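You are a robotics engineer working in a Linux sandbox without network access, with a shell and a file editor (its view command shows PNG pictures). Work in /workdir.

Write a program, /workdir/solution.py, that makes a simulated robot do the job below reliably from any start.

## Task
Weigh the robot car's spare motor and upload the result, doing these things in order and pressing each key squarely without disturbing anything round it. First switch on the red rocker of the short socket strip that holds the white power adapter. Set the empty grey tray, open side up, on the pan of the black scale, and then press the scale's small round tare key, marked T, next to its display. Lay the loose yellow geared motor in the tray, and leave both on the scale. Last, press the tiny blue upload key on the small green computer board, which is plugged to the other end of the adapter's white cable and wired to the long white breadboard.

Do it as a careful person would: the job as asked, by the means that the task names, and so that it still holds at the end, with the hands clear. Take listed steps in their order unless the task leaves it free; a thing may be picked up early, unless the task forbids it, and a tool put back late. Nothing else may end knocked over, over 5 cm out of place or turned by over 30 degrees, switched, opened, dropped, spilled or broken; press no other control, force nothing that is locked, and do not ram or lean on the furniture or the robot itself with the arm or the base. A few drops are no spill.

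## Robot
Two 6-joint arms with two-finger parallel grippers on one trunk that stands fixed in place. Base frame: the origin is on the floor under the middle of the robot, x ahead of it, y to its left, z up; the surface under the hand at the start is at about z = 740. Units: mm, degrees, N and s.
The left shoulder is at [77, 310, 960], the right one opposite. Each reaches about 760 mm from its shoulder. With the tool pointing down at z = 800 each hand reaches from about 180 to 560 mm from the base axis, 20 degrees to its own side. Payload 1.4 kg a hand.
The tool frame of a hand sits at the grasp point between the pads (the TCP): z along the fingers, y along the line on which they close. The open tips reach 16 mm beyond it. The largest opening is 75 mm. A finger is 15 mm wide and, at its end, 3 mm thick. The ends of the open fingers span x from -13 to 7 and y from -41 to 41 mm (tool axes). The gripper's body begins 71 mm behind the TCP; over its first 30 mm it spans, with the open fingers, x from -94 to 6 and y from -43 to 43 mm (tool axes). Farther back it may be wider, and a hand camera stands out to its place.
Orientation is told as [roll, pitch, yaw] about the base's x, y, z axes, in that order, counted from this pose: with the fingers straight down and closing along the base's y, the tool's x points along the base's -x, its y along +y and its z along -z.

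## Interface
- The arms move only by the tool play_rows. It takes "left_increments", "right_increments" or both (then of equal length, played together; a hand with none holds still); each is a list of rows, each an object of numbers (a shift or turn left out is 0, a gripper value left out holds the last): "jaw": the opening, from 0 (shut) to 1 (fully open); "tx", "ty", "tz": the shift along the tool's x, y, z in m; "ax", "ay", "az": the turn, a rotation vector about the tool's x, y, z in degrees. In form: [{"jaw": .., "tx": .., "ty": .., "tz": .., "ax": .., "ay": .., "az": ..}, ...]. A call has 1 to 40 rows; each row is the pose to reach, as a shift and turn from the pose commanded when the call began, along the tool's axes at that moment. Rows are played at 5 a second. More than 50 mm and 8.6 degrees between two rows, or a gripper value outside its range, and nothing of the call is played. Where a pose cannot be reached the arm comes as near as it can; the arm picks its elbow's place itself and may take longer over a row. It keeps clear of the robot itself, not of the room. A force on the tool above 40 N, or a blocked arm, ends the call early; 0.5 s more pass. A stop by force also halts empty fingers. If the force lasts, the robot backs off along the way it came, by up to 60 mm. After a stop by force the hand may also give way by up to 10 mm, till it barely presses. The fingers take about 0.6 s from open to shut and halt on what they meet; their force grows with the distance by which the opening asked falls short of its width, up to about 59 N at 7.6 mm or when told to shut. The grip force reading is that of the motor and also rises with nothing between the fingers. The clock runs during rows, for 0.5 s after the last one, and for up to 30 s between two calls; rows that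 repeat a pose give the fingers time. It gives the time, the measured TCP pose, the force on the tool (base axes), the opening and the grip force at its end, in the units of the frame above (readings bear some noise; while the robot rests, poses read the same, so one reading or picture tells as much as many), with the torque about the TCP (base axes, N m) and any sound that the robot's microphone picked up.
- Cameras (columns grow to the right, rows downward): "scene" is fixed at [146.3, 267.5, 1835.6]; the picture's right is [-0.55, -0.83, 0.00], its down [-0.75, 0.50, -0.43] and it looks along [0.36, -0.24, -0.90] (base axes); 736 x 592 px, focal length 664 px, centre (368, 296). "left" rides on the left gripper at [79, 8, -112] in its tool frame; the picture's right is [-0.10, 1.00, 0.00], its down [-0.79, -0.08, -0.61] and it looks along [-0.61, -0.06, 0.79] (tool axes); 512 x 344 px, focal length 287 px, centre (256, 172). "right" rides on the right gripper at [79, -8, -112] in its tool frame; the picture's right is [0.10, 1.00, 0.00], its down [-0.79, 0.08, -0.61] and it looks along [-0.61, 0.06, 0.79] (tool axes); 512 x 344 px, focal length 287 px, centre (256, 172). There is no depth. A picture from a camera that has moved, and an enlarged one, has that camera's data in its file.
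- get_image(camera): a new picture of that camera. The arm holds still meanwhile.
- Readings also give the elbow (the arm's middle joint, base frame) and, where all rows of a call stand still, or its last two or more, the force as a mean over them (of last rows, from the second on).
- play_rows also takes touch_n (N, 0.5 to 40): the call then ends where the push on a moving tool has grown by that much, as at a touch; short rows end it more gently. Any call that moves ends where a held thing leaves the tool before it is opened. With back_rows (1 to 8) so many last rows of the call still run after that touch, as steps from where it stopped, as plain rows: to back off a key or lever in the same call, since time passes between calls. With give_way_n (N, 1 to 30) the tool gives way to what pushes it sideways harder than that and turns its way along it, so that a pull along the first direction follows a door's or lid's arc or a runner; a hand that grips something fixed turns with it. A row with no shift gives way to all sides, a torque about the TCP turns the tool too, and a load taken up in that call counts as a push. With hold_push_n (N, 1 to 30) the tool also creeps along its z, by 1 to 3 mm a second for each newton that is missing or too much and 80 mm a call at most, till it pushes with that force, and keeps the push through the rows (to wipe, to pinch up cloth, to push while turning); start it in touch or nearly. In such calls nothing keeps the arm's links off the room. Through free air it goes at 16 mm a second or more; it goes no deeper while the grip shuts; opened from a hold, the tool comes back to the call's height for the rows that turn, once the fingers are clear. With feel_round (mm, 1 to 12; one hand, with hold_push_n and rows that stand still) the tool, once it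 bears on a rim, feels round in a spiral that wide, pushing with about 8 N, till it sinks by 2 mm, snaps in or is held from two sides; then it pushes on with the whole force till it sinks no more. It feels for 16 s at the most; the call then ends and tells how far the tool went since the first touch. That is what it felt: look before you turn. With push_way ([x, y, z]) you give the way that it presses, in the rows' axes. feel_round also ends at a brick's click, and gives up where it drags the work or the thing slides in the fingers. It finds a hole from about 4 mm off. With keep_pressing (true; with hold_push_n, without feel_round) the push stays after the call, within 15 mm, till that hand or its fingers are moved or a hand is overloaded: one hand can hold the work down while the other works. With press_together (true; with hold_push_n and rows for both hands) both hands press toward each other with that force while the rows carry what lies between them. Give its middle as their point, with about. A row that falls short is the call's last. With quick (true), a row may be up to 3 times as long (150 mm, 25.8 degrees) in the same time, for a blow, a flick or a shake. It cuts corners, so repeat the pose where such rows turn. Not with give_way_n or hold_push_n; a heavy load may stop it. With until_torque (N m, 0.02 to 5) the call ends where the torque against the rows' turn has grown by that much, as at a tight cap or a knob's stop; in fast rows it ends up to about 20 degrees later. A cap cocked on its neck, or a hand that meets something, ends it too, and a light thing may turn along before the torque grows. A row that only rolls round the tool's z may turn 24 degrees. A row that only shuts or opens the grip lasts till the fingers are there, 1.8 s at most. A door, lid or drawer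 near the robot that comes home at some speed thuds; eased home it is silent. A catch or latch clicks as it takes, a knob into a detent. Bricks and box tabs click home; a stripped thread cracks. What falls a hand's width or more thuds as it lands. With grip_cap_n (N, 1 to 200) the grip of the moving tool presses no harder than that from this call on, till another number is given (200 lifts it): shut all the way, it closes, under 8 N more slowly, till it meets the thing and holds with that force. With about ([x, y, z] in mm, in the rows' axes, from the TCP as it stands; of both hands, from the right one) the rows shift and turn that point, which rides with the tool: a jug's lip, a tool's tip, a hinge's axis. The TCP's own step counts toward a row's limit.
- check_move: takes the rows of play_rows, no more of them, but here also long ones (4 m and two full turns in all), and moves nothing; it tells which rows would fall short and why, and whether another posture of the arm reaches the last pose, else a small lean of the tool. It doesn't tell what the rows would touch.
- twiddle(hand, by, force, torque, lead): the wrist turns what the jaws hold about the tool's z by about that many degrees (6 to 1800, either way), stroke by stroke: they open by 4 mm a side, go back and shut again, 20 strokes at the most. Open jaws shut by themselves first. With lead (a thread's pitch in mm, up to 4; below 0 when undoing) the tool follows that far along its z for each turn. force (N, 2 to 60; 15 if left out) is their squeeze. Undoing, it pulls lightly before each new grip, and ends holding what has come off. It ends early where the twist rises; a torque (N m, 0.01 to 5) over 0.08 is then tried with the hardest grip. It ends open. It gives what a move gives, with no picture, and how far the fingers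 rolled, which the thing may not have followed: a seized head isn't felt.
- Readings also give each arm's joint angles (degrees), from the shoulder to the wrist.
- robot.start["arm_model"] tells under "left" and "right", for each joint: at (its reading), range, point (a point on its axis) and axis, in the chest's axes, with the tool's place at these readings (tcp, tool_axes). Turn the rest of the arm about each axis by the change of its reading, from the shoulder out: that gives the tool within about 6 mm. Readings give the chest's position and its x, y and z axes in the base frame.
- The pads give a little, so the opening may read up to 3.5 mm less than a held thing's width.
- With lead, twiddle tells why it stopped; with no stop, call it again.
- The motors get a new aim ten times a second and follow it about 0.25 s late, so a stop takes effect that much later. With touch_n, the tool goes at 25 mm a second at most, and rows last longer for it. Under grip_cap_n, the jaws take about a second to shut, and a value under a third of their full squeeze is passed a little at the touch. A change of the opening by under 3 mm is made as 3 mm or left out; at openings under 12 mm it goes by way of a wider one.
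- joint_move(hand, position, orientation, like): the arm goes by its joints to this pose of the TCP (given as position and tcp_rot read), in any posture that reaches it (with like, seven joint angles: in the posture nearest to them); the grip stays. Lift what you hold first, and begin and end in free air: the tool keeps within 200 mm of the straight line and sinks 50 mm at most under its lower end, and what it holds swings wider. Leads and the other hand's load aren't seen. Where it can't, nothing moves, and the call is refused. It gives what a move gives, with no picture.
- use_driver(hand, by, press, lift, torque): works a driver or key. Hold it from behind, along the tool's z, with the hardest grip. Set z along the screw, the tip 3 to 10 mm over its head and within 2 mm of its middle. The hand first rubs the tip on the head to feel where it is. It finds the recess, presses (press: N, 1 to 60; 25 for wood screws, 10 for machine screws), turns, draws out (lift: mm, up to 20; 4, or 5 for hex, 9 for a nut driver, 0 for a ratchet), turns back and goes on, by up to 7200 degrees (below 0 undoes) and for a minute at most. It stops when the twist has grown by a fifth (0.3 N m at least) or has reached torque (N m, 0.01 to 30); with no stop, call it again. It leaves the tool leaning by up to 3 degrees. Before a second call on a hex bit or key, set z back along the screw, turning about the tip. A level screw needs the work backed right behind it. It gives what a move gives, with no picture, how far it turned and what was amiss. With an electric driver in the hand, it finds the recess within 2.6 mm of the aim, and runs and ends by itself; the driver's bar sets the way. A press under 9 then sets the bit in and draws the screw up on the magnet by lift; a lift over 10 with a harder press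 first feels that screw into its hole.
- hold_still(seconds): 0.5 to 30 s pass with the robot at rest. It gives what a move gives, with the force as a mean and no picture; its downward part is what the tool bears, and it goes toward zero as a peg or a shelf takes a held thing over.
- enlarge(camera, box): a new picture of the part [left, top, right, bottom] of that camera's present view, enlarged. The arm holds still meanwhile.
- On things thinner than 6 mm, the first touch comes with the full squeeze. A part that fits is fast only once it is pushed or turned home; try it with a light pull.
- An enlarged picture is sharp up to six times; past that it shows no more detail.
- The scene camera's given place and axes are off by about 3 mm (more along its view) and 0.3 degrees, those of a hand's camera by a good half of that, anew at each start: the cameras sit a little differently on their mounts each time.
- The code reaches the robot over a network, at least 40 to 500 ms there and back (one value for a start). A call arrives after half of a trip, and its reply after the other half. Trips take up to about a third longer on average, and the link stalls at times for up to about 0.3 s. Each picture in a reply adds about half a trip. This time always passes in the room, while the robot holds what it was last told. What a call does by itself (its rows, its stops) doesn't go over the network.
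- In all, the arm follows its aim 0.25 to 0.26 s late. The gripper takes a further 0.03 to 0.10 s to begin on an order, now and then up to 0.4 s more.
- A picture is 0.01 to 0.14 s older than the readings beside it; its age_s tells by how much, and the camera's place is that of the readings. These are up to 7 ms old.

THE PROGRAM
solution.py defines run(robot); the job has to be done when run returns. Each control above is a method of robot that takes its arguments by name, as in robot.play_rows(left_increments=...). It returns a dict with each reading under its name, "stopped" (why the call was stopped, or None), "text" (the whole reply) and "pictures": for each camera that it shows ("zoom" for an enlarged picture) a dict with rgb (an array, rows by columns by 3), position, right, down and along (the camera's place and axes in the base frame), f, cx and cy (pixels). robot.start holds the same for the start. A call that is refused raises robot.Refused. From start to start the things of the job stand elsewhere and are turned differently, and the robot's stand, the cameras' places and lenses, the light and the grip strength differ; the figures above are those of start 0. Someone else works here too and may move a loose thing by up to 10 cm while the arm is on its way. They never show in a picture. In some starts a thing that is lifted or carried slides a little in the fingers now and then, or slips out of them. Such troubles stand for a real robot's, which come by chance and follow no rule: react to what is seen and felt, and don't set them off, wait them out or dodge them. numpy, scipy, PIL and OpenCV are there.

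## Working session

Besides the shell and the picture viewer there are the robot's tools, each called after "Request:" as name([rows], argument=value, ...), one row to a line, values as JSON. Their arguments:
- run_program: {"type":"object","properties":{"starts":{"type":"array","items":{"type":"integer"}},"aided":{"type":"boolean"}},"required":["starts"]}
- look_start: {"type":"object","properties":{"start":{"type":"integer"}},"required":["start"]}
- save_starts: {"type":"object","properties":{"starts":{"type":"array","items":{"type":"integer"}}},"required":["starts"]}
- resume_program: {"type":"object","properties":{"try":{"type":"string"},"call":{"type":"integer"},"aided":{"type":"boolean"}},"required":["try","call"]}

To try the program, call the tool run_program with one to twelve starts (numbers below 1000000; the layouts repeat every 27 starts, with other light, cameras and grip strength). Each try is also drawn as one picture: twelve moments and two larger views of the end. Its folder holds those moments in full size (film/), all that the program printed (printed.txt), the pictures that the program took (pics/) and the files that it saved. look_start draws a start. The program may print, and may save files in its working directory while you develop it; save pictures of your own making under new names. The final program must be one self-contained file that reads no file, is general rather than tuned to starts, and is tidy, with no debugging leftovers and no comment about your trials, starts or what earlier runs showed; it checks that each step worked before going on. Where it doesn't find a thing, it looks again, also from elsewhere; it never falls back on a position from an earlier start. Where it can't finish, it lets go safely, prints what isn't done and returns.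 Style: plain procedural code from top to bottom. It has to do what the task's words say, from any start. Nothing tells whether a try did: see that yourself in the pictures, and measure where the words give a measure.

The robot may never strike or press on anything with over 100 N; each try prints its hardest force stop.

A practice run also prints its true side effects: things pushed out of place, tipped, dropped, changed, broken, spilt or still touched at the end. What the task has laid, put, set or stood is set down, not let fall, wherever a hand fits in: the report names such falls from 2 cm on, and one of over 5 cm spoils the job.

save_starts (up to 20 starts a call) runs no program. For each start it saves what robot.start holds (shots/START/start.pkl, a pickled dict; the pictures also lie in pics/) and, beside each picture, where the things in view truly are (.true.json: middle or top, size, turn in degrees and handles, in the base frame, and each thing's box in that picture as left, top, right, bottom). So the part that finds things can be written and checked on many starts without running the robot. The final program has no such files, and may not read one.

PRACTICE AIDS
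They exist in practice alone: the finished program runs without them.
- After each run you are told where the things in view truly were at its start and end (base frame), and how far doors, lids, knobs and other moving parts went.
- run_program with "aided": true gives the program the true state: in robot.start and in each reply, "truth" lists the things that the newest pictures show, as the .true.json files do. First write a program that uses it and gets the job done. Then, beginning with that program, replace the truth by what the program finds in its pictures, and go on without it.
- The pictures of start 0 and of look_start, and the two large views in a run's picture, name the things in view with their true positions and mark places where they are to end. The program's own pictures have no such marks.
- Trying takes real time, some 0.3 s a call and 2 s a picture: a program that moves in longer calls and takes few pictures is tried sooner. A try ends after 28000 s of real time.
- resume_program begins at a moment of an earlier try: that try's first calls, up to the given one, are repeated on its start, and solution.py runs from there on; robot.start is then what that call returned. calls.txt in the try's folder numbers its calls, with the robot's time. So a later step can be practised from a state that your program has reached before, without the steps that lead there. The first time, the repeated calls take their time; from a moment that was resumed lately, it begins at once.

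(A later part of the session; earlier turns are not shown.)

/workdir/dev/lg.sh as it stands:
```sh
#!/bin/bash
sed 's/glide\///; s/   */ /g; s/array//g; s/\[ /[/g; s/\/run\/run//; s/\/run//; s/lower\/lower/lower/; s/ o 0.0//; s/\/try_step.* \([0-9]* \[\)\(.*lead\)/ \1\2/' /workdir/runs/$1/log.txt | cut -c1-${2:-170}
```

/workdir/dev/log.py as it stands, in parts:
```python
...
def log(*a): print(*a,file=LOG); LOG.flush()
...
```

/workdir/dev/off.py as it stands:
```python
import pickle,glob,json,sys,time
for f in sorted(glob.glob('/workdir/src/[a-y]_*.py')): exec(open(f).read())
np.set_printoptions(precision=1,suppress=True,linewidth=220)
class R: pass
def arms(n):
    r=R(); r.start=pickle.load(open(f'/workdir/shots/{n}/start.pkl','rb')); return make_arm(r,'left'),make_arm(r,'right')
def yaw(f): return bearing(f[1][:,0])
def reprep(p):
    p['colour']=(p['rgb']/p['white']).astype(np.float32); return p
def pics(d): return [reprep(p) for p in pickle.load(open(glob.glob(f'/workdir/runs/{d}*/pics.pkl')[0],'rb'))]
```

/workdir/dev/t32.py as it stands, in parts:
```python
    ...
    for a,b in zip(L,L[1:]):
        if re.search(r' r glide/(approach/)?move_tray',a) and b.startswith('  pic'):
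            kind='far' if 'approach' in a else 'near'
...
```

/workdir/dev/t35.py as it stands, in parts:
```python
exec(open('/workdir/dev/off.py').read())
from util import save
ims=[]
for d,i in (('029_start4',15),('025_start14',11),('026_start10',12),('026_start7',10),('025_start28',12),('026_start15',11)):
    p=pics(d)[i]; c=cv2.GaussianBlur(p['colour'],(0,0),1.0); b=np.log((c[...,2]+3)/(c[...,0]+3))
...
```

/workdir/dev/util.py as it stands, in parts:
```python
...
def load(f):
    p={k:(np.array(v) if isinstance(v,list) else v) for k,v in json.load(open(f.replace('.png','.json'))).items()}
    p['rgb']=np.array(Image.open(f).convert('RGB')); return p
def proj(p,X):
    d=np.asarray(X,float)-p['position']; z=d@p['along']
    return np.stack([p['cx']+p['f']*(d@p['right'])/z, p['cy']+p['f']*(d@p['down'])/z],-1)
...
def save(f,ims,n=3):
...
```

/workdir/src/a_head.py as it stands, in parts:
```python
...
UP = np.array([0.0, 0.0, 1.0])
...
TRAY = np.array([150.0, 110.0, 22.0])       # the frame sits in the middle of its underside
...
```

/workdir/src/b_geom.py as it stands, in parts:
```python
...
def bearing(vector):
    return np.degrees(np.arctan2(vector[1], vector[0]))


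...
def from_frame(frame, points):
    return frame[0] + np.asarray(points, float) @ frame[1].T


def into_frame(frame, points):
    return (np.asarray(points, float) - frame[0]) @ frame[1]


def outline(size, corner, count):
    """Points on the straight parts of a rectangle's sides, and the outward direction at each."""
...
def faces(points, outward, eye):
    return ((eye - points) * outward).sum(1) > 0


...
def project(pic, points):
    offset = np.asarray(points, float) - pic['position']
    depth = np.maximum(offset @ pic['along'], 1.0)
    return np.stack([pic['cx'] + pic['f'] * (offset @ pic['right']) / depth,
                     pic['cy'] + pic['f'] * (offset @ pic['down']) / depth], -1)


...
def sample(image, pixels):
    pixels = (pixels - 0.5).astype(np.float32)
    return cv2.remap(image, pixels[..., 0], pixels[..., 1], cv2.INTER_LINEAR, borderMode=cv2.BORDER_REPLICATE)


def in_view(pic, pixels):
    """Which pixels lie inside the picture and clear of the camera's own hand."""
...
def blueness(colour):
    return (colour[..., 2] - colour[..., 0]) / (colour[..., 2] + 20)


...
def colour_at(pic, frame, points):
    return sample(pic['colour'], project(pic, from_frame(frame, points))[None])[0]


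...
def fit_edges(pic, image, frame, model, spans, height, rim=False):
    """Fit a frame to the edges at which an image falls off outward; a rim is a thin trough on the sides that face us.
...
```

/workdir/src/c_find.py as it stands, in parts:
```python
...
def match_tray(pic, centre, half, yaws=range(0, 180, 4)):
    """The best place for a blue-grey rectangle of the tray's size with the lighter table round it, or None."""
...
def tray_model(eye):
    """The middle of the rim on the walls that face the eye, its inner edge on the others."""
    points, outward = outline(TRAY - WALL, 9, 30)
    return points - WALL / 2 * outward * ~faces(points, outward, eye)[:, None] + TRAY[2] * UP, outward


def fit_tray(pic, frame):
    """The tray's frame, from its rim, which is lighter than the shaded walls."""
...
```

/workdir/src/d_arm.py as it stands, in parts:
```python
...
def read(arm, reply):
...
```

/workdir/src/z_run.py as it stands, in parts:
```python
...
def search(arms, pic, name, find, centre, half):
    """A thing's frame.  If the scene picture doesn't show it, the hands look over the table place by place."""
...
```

View /workdir/dev/a.png

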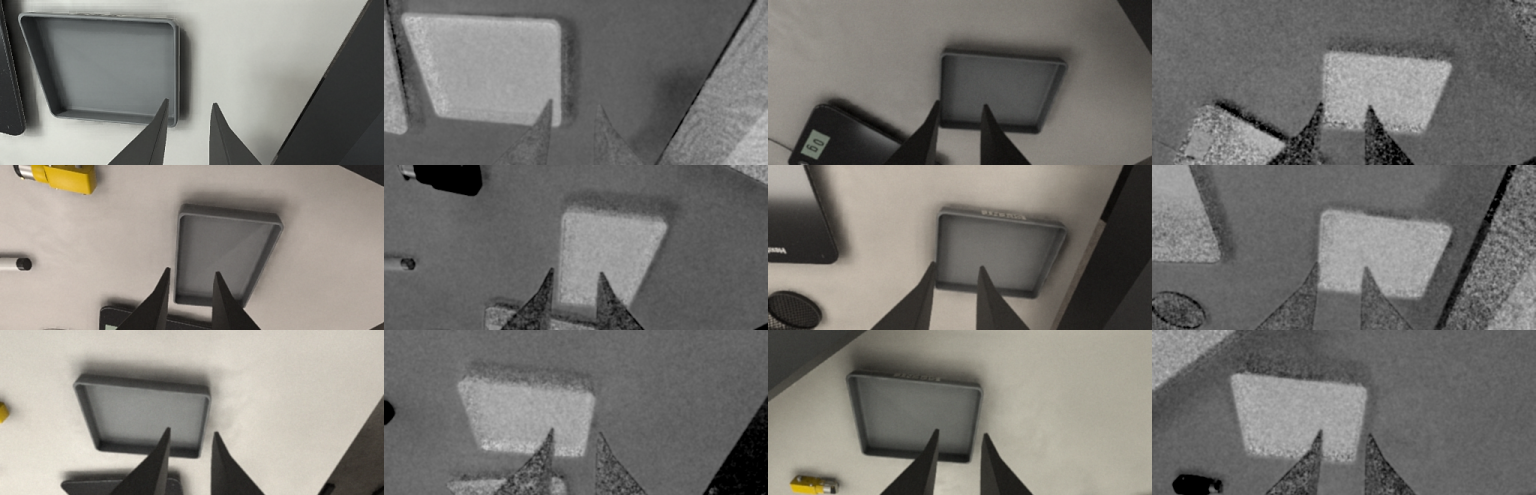

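```bash
cd /workdir/dev && cp ../src/c_find.py /tmp/c_find_rim.py && cp ../src/b_geom.py /tmp/b_geom_rim.py && cat > t36.py <<'EOF'
exec(open('/workdir/dev/off.py').read())
import re
from util import save
views=[]
for r in sorted(glob.glob('../runs/02[4-9]*')):
    L=open(r+'/log.txt').read().split('\n'); P=None; k=0
    for a,b in zip(L,L[1:]):
        if re.search(r' r glide/(approach/)?move_tray',a) and b.startswith('  pic'):
            k+=1
            if k>(9 if r.endswith('029_start4') else 3): continue
            P=P or pics(r.split('/')[-1]); views.append((r.split('/')[-1].replace('_start',':')+':'+b.split()[1],P[int(b.split()[1])]))
pickle.dump([(n,{k:v for k,v in p.items() if k!='colour'}) for n,p in views],open('/tmp/trays.pkl','wb')); print(len(views))
EOF
python3 t36.py; cat > t37.py <<'EOF'
exec(open('/workdir/dev/off.py').read())
from util import save
views=[(n,reprep(p)) for n,p in pickle.load(open('/tmp/trays.pkl','rb'))]
def outer(eye):
    points, outward = outline(TRAY, 9, 30)
    return points + TRAY[2] * UP, outward
def chroma(pic,frame):
    blue=blueness(cv2.GaussianBlur(pic['colour'],(0,0),1.2))
    blue=np.log((cv2.GaussianBlur(pic['colour'],(0,0),1.2)[...,2]+3)/(cv2.GaussianBlur(pic['colour'],(0,0),1.2)[...,0]+3))
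    floor=np.median(sample(blue,project(pic,from_frame(frame,outline(TRAY/2,0,20)[0]))[None]))
    blue=np.clip(blue,floor-0.085,floor)
    return fit_edges(pic,blue,frame,outer,(22.,14.,8.,5.),frame[0][2])
ims=[]
for n,p in views:
    fr=p['frame']; p=dict(p,slack=(15.,4.))
    rough=match_tray(p, fr[0], (160, 160), bearing(fr[1][:, 0]) + np.arange(-12, 13, 3))
    if rough is None: print(n,'no rough'); continue
    old=fit_tray(p,rough); g,good=chroma(p,rough)
    shown=in_view(p, project(p, from_frame(g, outer(0)[0])))
    tip=p['pose'][0]; d=(into_frame(g,tip)-into_frame(old,tip)) if old else None
    if d is None or np.linalg.norm(d)>5 or good.sum()<0.7*shown.sum():
        print(len(ims),n,d,good.reshape(4,-1).sum(1),'%.2f'%(good.sum()/shown.sum()))
        im=p['rgb'].copy()
        for q,k in zip(project(p,from_frame(g,outer(UP)[0])),good): cv2.circle(im,(int((q[0]-.5)*16),int((q[1]-.5)*16)),14,(0,255,0) if k else (255,0,0),-1,cv2.LINE_AA,4)
        cv2.putText(im,str(len(ims)),(104,14),0,.5,(255,0,255),1); ims.append(im[:210,60:440])
    else: print('.',end='')
save('a.png',ims[:24],4)
EOF
python3 t37.py
```

```text
67
024:1:10 no rough
..0 024:14:12 [-12.1  -0.6   8.6] [11 29 10 29] 0.89
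..1 024:28:11 [ 0.4 -8.2  6.8] [22 29 12 18] 0.79
2 024:28:12 [ 1.8 -8.3  4. ] [28 16 17 17] 0.72
..3 025:14:13 [-0.3  5.6  2.2] [15 17 10 21] 0.71
4 025:28:11 [ 3.6 -8.6  4.3] [27 28 12 14] 0.79
5 025:28:12 [-0.9 -4.2  4.2] [29 19 17  8] 0.68
.6 026:10:11 [ 6.5 -1.7  3.1] [17 12 14 23] 0.80
7 026:10:12 [ 5.1 -1.   3.8] [12 13 10 23] 0.72
....8 026:15:10 [-4.1  2.6  4.3] [30 15  9 27] 0.84
..9 026:20:10 [ 6.1  5.6 -2.9] [30 17 30 10] 0.98
10 026:20:11 [ 6.6  5.2 -3.5] [30 18 30 11] 0.98
......11 027:17:11 [ 4.6 -2.2 15.1] [17 15  9 30] 0.77
12 027:17:12 [-3.6 -1.   4.7] [27 15  9 30] 0.88
027:17:13 no rough
13 027:18:11 [ 9.5 -2.8  3.6] [26 13 14 20] 0.92
14 027:18:12 [ 9.5 -2.1  4.1] [25 13 14 24] 0.92
15 027:18:13 [-4.2  0.8  3.6] [ 0  6 29 30] 0.84
....16 027:21:12 [2.1 1.6 4.6] [ 8 29  6 26] 0.81
.......17 028:24:40 None [27  4  8  5] 0.42
18 028:24:41 None [24  2  1  9] 0.31
19 028:24:42 None [20  6  6 11] 0.43
20 029:0:11 [ 7.4 -0.1  4.5] [28 13 15 22] 0.95
21 029:0:12 [7.1 0.1 4.1] [28 12 16 24] 0.94
.22 029:4:10 [-13.8   3.9  12.9] [14 30 19 16] 0.77
23 029:4:11 [-21.2   7.1  16.3] [30 30 29 15] 0.98
24 029:4:12 [-24.4   8.   15.5] [30 30 30 15] 0.99
25 029:4:13 None [20  0  0 21] 0.84
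26 029:4:14 [-24.7   8.2   0.9] [22 30 26 22] 0.95
27 029:4:15 [-24.6  -1.    1.3] [20 30 30 20] 0.99
28 029:4:16 [-22.2  -0.8   6.8] [20 30 22 22] 0.91
29 029:4:17 [-1.   0.5 -6.1] [19 30 30 20] 0.99
30 029:4:18 None [30 30 22 20] 0.92
.31 029:8:12 [ 4.8 -0.4  2.4] [17 12 14 24] 0.80
.
```

View /workdir/dev/a.png

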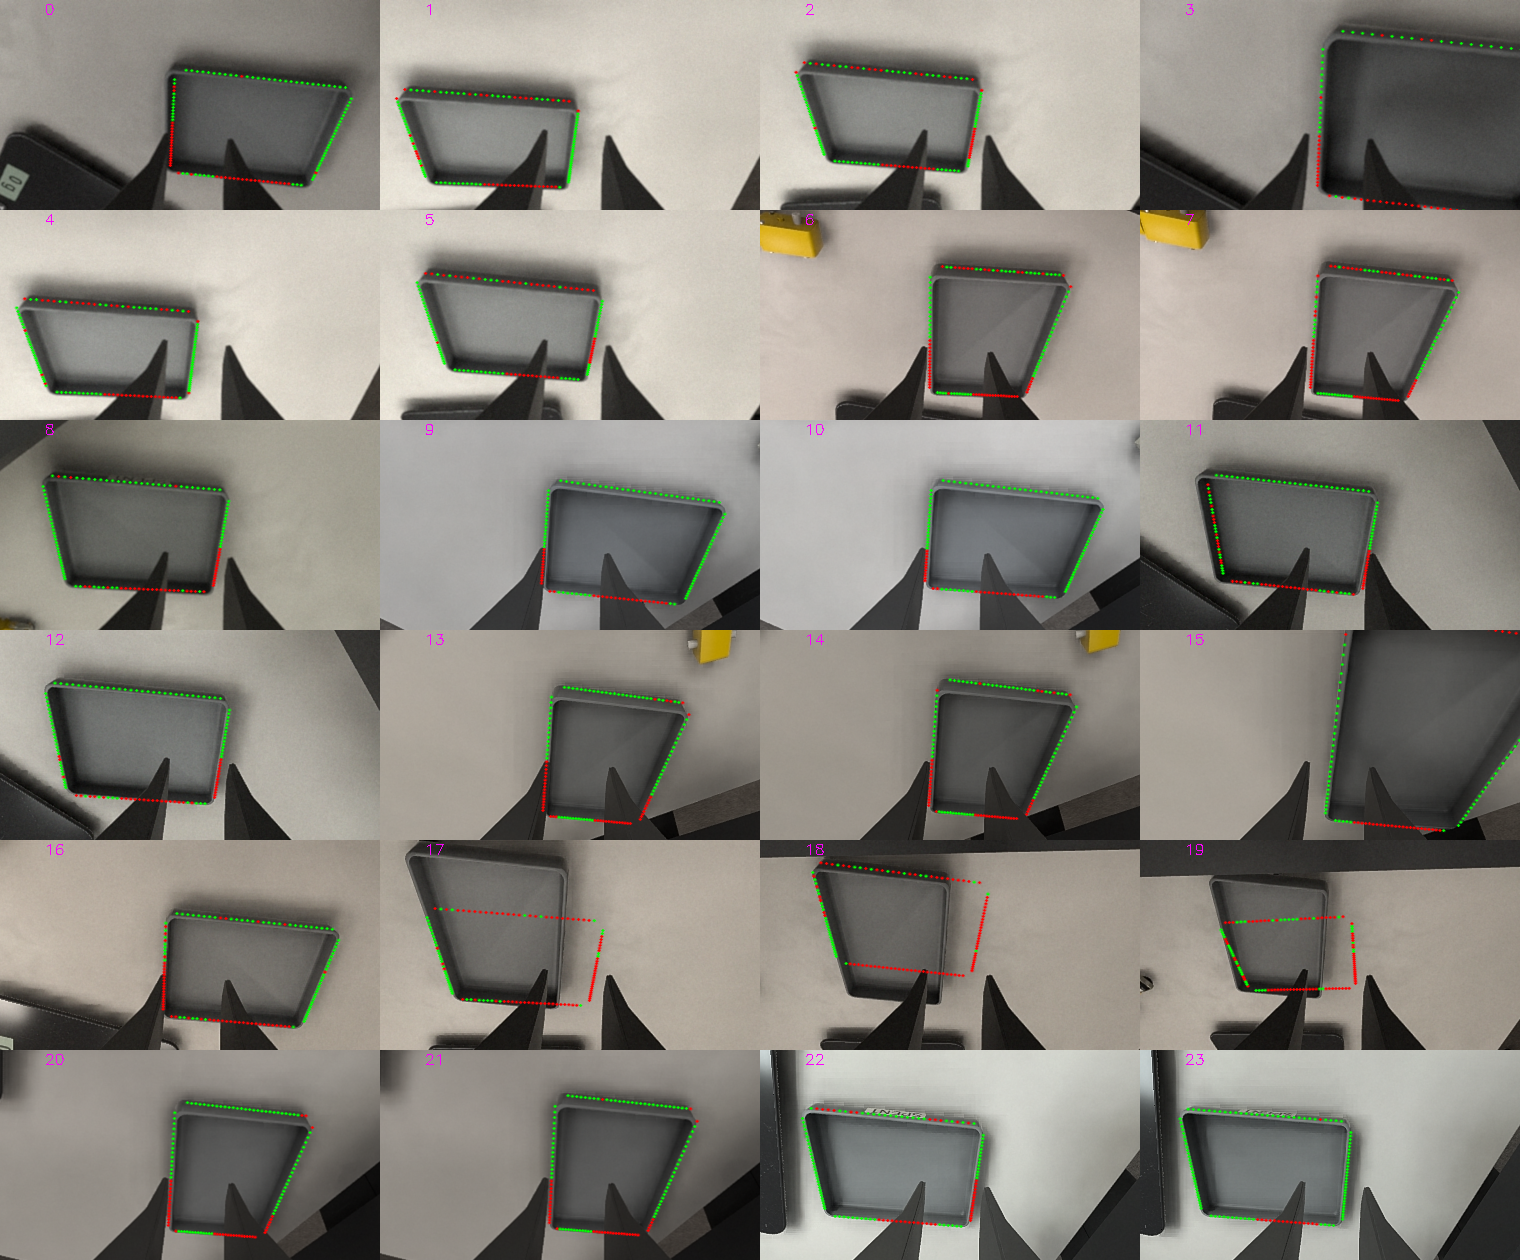

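```bash
cd /workdir/dev && cat > t38.py <<'EOF'
exec(open('/workdir/dev/off.py').read())
from util import save
views=[(n,reprep(p)) for n,p in pickle.load(open('/tmp/trays.pkl','rb')) if not n.startswith('028:24:4')]
def outer(eye):
    points, outward = outline(TRAY, 9, 30)
    return points + np.outer(np.where(faces(points, outward, eye), 0.5, 1) * TRAY[2], UP), outward
def parts(pic,frame):
    soft=cv2.GaussianBlur(pic['colour'],(0,0),1.5)
    blue=np.log((soft[...,2]+3)/(soft[...,0]+3))
    px=project(pic,from_frame(frame,outline(TRAY/2,0,20)[0]))[None]
    fb=np.median(sample(blue,px)); floor=np.percentile(colour_at(pic, frame, outline(TRAY / 3, 0, 9)[0])[:, 1], 70)
    return blue,fb,floor
def seq(pic,frame):
    blue,fb,floor=parts(pic,frame); h=frame[0][2]
    frame=fit_edges(pic,np.clip(blue,fb-0.085,fb-0.025),frame,outer,(22.,14.,8.),h)[0]
    shade = -cv2.GaussianBlur(np.log(np.minimum(pic['colour'][..., 1], 0.9 * floor) + 10), (0, 0), 0.9)
    return fit_edges(pic, shade, frame, tray_model, (7.0, 5.0, 3.5), h, rim=True)
def mask(pic,frame):
    blue,fb,floor=parts(pic,frame); h=frame[0][2]
    w=np.clip((fb-0.05-blue)/0.03,0,1); g=np.minimum(pic['colour'][..., 1], 0.9 * floor)
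    shade = -cv2.GaussianBlur(np.log(g+w*(0.9*floor-g) + 10), (0, 0), 0.9).astype(np.float32)
    return fit_edges(pic, shade, frame, tray_model, (22.,14.,8.0, 5.0, 3.5), h, rim=True)
rng=np.random.default_rng(0)
ims=[]
for n,p in views:
    fr=p['frame']; p=dict(p,slack=(15.,4.))
    rough=match_tray(p, fr[0], (160, 160), bearing(fr[1][:, 0]) + np.arange(-12, 13, 3))
    if rough is None: print(n,'no rough'); continue
    old=fit_tray(p,rough); tip=p['pose'][0]; out=[]
    for fn in (seq,mask):
        g,good=fn(p,rough)
        shown=in_view(p, project(p, from_frame(g, outer(UP)[0])))
        out.append((into_frame(g,tip)-into_frame(old or fr,tip),good.reshape(4,-1).sum(1),round(good.sum()/shown.sum(),2),g,good))
    if old is None or max(np.linalg.norm(o[0]) for o in out)>3.5 or min(o[2] for o in out)<0.7:
        print(len(ims),n,old is not None,*out[0][:3],'|',*out[1][:3])
        im=p['rgb'].copy(); g,good=out[0][3:]
        for q,k in zip(project(p,from_frame(g,tray_model(into_frame(g,p['position']))[0])),good): cv2.circle(im,(int((q[0]-.5)*16),int((q[1]-.5)*16)),14,(0,255,0) if k else (255,0,0),-1,cv2.LINE_AA,4)
        cv2.putText(im,str(len(ims)),(104,14),0,.5,(255,0,255),1); ims.append(im[:210,60:440])
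save('a.png',ims[:16],4)
EOF
python3 t38.py
```

```text
024:1:10 no rough
0 025:14:13 True [0.1 5.5 1.7] [21 19 14 22] 0.89 | [0.1 5.6 1.7] [21 19 14 21] 0.88
1 026:5:14 True [ 0. -0. -0.] [15 30 22  0] 0.96 | [-3.  -7.3 -5.3] [14 16 22  0] 0.79
2 026:7:10 True [-0.  0. -0.] [18 22 11 30] 0.91 | [ 0.8  1.6 -7.9] [18 26 12 30] 0.97
027:17:13 no rough
3 027:19:11 True [ 0. -0. -0.] [29 13 17 27] 0.96 | [  3.3 -10.7   0.5] [28 13 16 13] 0.77
4 027:19:12 True [-0.  0.  0.] [30 20 17 28] 0.96 | [  4.1 -11.9  -0.3] [29 13 17 18] 0.81
5 029:4:10 True [-13.    2.6  13.6] [ 6 30 30 14] 0.77 | [-5.   0.8  5.5] [ 4 30 30 13] 0.83
6 029:4:11 True [-20.    6.5  16.7] [ 5 30 30 15] 0.75 | [-9.5  2.5  9.1] [13 30 29 15] 0.82
7 029:4:12 True [-0.8 -1.2 -0.4] [12 30 29 13] 0.83 | [-11.8   2.9   9. ] [13 30 30 15] 0.83
8 029:4:13 False [-13.5  23.3   1.3] [20  0  0  2] 0.45 | [-19.   14.8  -5.5] [20  0  0  5] 0.5
9 029:4:14 True [-24.   10.2   4.9] [17 30 30  9] 0.82 | [-24.2  10.2   4.6] [22 30 30 10] 0.88
10 029:4:15 True [-14.6  -1.7  15.9] [22 30 30  2] 0.76 | [-16.1  -1.1  11.7] [21 30 30 12] 0.84
11 029:4:16 True [-14.2  -3.2  17.3] [21 30 30  0] 0.75 | [-22.1  -1.2  11.3] [20 30 30 11] 0.88
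12 029:4:18 False [-0.1 -0.1 -2.9] [ 7 30 30  7] 0.67 | [ 7.1 -0.2 -5.8] [22 30 29  1] 0.75
13 029:8:11 True [ 0.3  2.5 -2.6] [30 13 15 24] 0.99 | [-0.  0.  0.] [30 13 15 24] 0.99
```

```bash
cd /workdir && ls && ls dev src && cat dev/build.sh && wc -l src/*.py && cat src/a_head.py src/b_geom.py
```

```text
dev
pics
runs
shots
solution.py
src
start0
dev:
a.png
b.png
build.sh
e1.py
e10.py
e11.py
e12.py
e13.py
e14.py
e15.py
e16.py
e17.py
e18.py
e2.py
e3.py
e4.py
e5.py
e6.py
e7.py
e8.py
e9.py
ed.py
hack_drop.py
hack_search.py
kin.py
lg.sh
lib0.py
log.py
m0.png
m1.png
m2.png
m3.png
m4.png
mont.py
off.py
pv.py
sm.sh
t1.py
t10.py
t11.py
t12.py
t13.py
t14.py
t15.py
t16.py
t17.py
t18.py
t19.py
t2.py
t20.py
t21.py
t22.py
t23.py
t24.py
t25.py
t26.py
t27.py
t28.py
t29.py
t3.py
t30.py
t31.py
t32.py
t33.py
t34.py
t35.py
t36.py
t37.py
t38.py
t4.py
t5.py
t6.py
t7.py
t8.py
t9.py
util.py
vis.py
x1.py
x2.py
x3.py
x3b.py
x4.py
x4b.py

src:
a_head.py
b_geom.py
c_find.py
d_arm.py
e_press.py
f_carry.py
z_run.py
#!/bin/bash
# build.sh main.py [nolog]
cd /workdir; cat src/[a-y]_*.py $1 > solution.py; [ -z "$2" ] && cat dev/log.py >> solution.py; python3 -m py_compile solution.py; rm -rf __pycache__
   61 src/a_head.py
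  198 src/b_geom.py
  227 src/c_find.py
  323 src/d_arm.py
  110 src/e_press.py
  220 src/f_carry.py
  178 src/z_run.py
 1317 total
"""Weigh the spare motor and upload the result.

The scene camera finds the things.  The arms' readings are off by a centimetre and some degrees, so
before each press, grasp or set-down the hand's own camera fits the known shape of the target and the
last move is made relative to that.  Lengths are in mm, angles in degrees, forces in N.
A frame is a pair (origin, axes); the axes are the columns of a rotation matrix.
"""
import cv2
import numpy as np
from scipy import ndimage
from scipy.optimize import least_squares
from scipy.spatial.transform import Rotation

UP = np.array([0.0, 0.0, 1.0])
TABLE_Z = 740.0
BENCH, BENCH_HALF = np.array([520.0, 0.0, TABLE_Z]), (355, 520)     # the part of the table that the arms reach
WORK, WORK_HALF = np.array([430.0, 0.0, TABLE_Z]), (275, 450)       # the part of it where they can take things
STEPS = dict(power='switch on the socket strip', tray='set the tray on the pan', tare='tare the scale',
             motor='lay the motor in the tray', upload='press the upload key')
TRIES = 8                                   # how often a step is tried at most
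NUDGES = (0, 0, 2, -2, 1, -1, 3.5, -3.5)    # how far beyond a key to aim, try by try

# The things, each in its own frame.
BEZEL = np.array([27.0, 19.0])              # black surround of the rocker; x points to the I mark
BEZEL_Z = TABLE_Z + 40
ROCKER_SPOT = np.array([5.2, 0.0, 8.3])     # where the raised I end is pressed
DISPLAY = np.array([60.0, 24.0])            # the scale's frame sits on its display; y points to the pan
SCALE_Z = TABLE_Z + 18
SCALE_MIDDLE, SCALE_SIZE = np.array([0.0, 86.0, 0.0]), np.array([160.0, 208.0])
PAN = np.array([0.0, 104.0, 0.0])
TARE_KEY = np.array([55.0, 0.0, 3.0])
TRAY = np.array([150.0, 110.0, 22.0])       # the frame sits in the middle of its underside
WALL = 3.0
GEARBOX = np.array([36.0, 18.5, 22.0])      # the motor's frame sits under its middle; x points to the gearbox
GEARBOX_X, NECK_X = 13.5, -16.0
MOTOR_SIZE = np.array([68.0, 19.0])
MOTOR_HOLD = np.array([3.0, 0.0, 5.0])      # where the fingers' end goes
BOARD_Z = TABLE_Z + 4
RINGS = np.array([[0.0, 0.0, 0.0], [-60.0, 0.3, 0.0], [0.0, 47.8, 0.0], [-59.6, 46.8, 0.0]])
UPLOAD_KEY = np.array([0.5, 9.2, 11.2])     # top of the blue key, from the nearest gold ring

# The robot.
DOWN = np.diag([-1.0, 1.0, -1.0])           # the tool's axes at roll, pitch and yaw 0
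CHEST = np.array([0.0, 0.0, 960.0])
JOINTS = [0, 1, 3, 4, 5, 6]                 # the readings' third joint is a dummy
PLAY = np.array([0.1, 0.6, 0.35, 0.25, 0.17, 0.15])     # lead that each joint needs, at least, against its friction
STIFFNESS = np.array([80.0, 80.0, 80.0, 10.0, 10.0, 10.0]) * np.radians(1000)       # N mm per degree
TIP = np.array([-0.5, 0.0, 16.0])           # middle of the shut fingers' end, in the tool's frame
TIP_EDGE = 1.3                              # from there to its long edges
CORNER = np.array([6.3, 1.5, 15.0])         # the fingertip's corner that the hand camera sees; y is from the pad's face
LENS = np.array([79.0, 0.0, -112.0])        # about where the hand camera is
BULK = np.array([[x, side * y, z] for side in (1, -1)       # the hand's corners, from the fingers' end
                 for x, y, z in ((-96, 52, -68), (-96, 52, -110), (8, 52, -68), (8, 52, -110), (90, 24, -120))])
STAND_X, STAND_Z = 178.0, 875.0             # the hand has to stay ahead of or above the robot's stand
SIDE = {'left': 1, 'right': -1}


class Trouble(Exception):
    """A step that can't be finished."""


# ---------------------------------------------------------------- geometry

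def unit(vector):
    return np.asarray(vector, float) / np.linalg.norm(vector)


def rotation(vector):
    return cv2.Rodrigues(np.radians(np.asarray(vector, float)))[0]


def rotation_vector(matrix):
    return Rotation.from_matrix(matrix).as_rotvec(degrees=True)


def turn(axis, angle):
    return rotation(unit(axis) * angle)


def bearing(vector):
    return np.degrees(np.arctan2(vector[1], vector[0]))


def wrap(angle, period=360.0):
    return (angle + period / 2) % period - period / 2


def upright(x, y, z, yaw):
    return np.array([x, y, z], float), turn(UP, yaw)


def from_frame(frame, points):
    return frame[0] + np.asarray(points, float) @ frame[1].T


def into_frame(frame, points):
    return (np.asarray(points, float) - frame[0]) @ frame[1]


def outline(size, corner, count):
    """Points on the straight parts of a rectangle's sides, and the outward direction at each."""
    points, outward = [], []
    for axis in (0, 1):
        for sign in (-1, 1):
            side = np.zeros((count, 3))
            side[:, axis] = sign * size[axis] / 2
            side[:, 1 - axis] = np.linspace(-1, 1, count) * (size[1 - axis] / 2 - corner)
            points.append(side)
            outward.append(np.tile(sign * np.eye(3)[axis], (count, 1)))
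    return np.vstack(points), np.vstack(outward)


def faces(points, outward, eye):
    return ((eye - points) * outward).sum(1) > 0


def silhouette(points, outward, height, eye):
    """The outline of a box seen from eye: the foot of the walls that face it, the top of the others."""
    return points + np.outer(np.where(faces(points, outward, eye), 0.5, height - 0.5), UP)


# ---------------------------------------------------------------- pictures

def project(pic, points):
    offset = np.asarray(points, float) - pic['position']
    depth = np.maximum(offset @ pic['along'], 1.0)
    return np.stack([pic['cx'] + pic['f'] * (offset @ pic['right']) / depth,
                     pic['cy'] + pic['f'] * (offset @ pic['down']) / depth], -1)


def pixel_ray(pic, pixel):
    return unit(pic['along'] * pic['f'] + pic['right'] * (pixel[0] - pic['cx']) + pic['down'] * (pixel[1] - pic['cy']))


def sample(image, pixels):
    pixels = (pixels - 0.5).astype(np.float32)
    return cv2.remap(image, pixels[..., 0], pixels[..., 1], cv2.INTER_LINEAR, borderMode=cv2.BORDER_REPLICATE)


def in_view(pic, pixels):
    """Which pixels lie inside the picture and clear of the camera's own hand."""
    height, width = pic['rgb'].shape[:2]
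    seen = (pixels[..., 0] > 1) & (pixels[..., 0] < width - 1) & (pixels[..., 1] > 1) & (pixels[..., 1] < height - 1)
    if 'opening' in pic:
        aside = np.abs(pixels[..., 0] - pic['cx']) / pic['f'] - pic['opening'] / 302
        below = (pixels[..., 1] - pic['cy']) / pic['f'] + 0.15
        spread = 0.6 + pic['opening'] / 85
        seen &= (below < 0.4) & ~((below > 0) & (aside > -0.035) & (aside < 0.03 + spread * below))
    return seen


def top_view(pic, frame, half, step):
    """The picture redrawn on the xy plane of a frame: colours, the place of each cell, and which are seen."""
    xs, ys = (np.arange(-h, h + step / 2, step) for h in np.broadcast_to(half, 2))
    places = from_frame(frame, np.stack(np.meshgrid(xs, ys, [0.0], indexing='ij'), -1)[:, :, 0])
    pixels = project(pic, places)
    shrink = step * pic['f'] / np.linalg.norm(frame[0] - pic['position'])
    colour = cv2.GaussianBlur(pic['colour'], (0, 0), max(0.4, 0.4 * shrink))
    return sample(colour, pixels), places, in_view(pic, pixels)


def table_level(colour, seen):
    grey = colour[..., 1][seen]
    return np.median(grey[grey >= np.percentile(grey, 65)])


def redness(colour):
    return (colour[..., 0] - colour[..., 1:].max(-1)) / (colour[..., 0] + 20)


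def yellowness(colour):
    return (colour[..., :2].min(-1) - colour[..., 2]) / (colour[..., :2].max(-1) + 20)


def greenness(colour):
    return (2 * colour[..., 1] - colour[..., 0] - colour[..., 2]) / (colour[..., 1] + 20)


def blueness(colour):
    return (colour[..., 2] - colour[..., 0]) / (colour[..., 2] + 20)


def blobs(mask, places, least, most):
    """The patches of a top view with an area between two bounds: (frame along the long side, length, width, cells)."""
    step = np.linalg.norm(places[1, 0] - places[0, 0])
    labels, count = ndimage.label(mask, np.ones((3, 3)))
    areas = np.bincount(labels.ravel()) * step ** 2
    found = []
    for label in range(1, count + 1):
        if least <= areas[label] <= most:
            cells = labels == label
            (x, y), (length, width), yaw = cv2.minAreaRect(places[cells][:, :2].astype(np.float32))
            if width > length:
                length, width, yaw = width, length, yaw + 90
            found.append((upright(x, y, places[0, 0, 2], yaw), length + step, width + step, cells))
    return found


def colour_at(pic, frame, points):
    return sample(pic['colour'], project(pic, from_frame(frame, points))[None])[0]


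def fit_frame(pic, frame, points, pixels, normals, noise, height):
    """Move a frame that lies about level at a height till its points fall on the pixels, along the normals.

    Returns the frame and each point's misfit in mm.
    """
    scale = np.linalg.norm(frame[0] - pic['position']) / pic['f']
    height_slack, lean_slack = pic['slack']

    def moved(x):
        return frame[0] + x[:3], rotation(x[3:]) @ frame[1]

    def misfit(x):
        return ((project(pic, from_frame(moved(x), points)) - pixels) * normals).sum(1) * scale

    def cost(x):
        origin, axes = moved(x)
        error = misfit(x) / noise
        return np.r_[np.sign(error) * np.sqrt(np.log1p(error ** 2)) * min(1.0, 4 / len(error) ** 0.5),
                     x[:2] / 200, (origin[2] - height) / height_slack, np.degrees(axes[:2, 2]) / lean_slack]

    best = least_squares(cost, np.zeros(6), x_scale=1.0).x
    return moved(best), misfit(best)


def fit_edges(pic, image, frame, model, spans, height, rim=False):
    """Fit a frame to the edges at which an image falls off outward; a rim is a thin trough on the sides that face us.

    model(eye) gives the points and their outward directions; they are sought within ever smaller spans.
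    Returns the frame and which points are seen and lie on such an edge.
    """
    scale = np.linalg.norm(frame[0] - pic['position']) / pic['f']
    for span in spans:
        eye = into_frame(frame, pic['position'])
        points, outward = model(eye)
        steps = np.linspace(-1.3, 1.3, 53) * span
        pixels = project(pic, from_frame(frame, points[:, None] + steps[:, None] * outward[:, None]))
        blur = max(1.0, 0.8 * scale / (steps[1] - steps[0]))
        slope, bend = (ndimage.gaussian_filter1d(sample(image, pixels), blur, 1, order, mode='nearest', truncate=6)
                       for order in (1, 2))
        fall = np.where(rim & faces(points, outward, eye)[:, None], 3 * blur * bend, -slope)
        before, top, after = fall[:, 5:-7], fall[:, 6:-6], fall[:, 7:-5]
        peaks = (top >= np.maximum(before, after)) & (top >= top.max(1, keepdims=True))
        rows, peak = np.arange(len(points)), peaks.argmax(1)
        before, top, after = before[rows, peak], top[rows, peak], after[rows, peak]
        shift = np.clip(0.5 * (after - before) / np.maximum(2 * top - before - after, 1e-9), -0.5, 0.5)
        found = pixels[rows, peak + 6] + shift[:, None] * (pixels[rows, peak + 7] - pixels[rows, peak + 6])
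        good = in_view(pic, pixels[:, 6:-6]).all(1) & peaks.any(1)
        if good.any():
            good &= top > 0.2 * np.percentile(top[good], 80)
        if good.sum() < 12:
            return frame, np.zeros_like(good)
        tangent = project(pic, from_frame(frame, points + np.cross(UP, outward))) - pixels[:, 26]
        normals = tangent[:, ::-1] * [1, -1] / np.linalg.norm(tangent, axis=1)[:, None]
        noise = max(span / 5, scale)
        frame, misfit = fit_frame(pic, frame, points[good], found[good], normals[good], noise, height)
    good[good] = np.abs(misfit) < 1.7 * noise
    return frame, good
```

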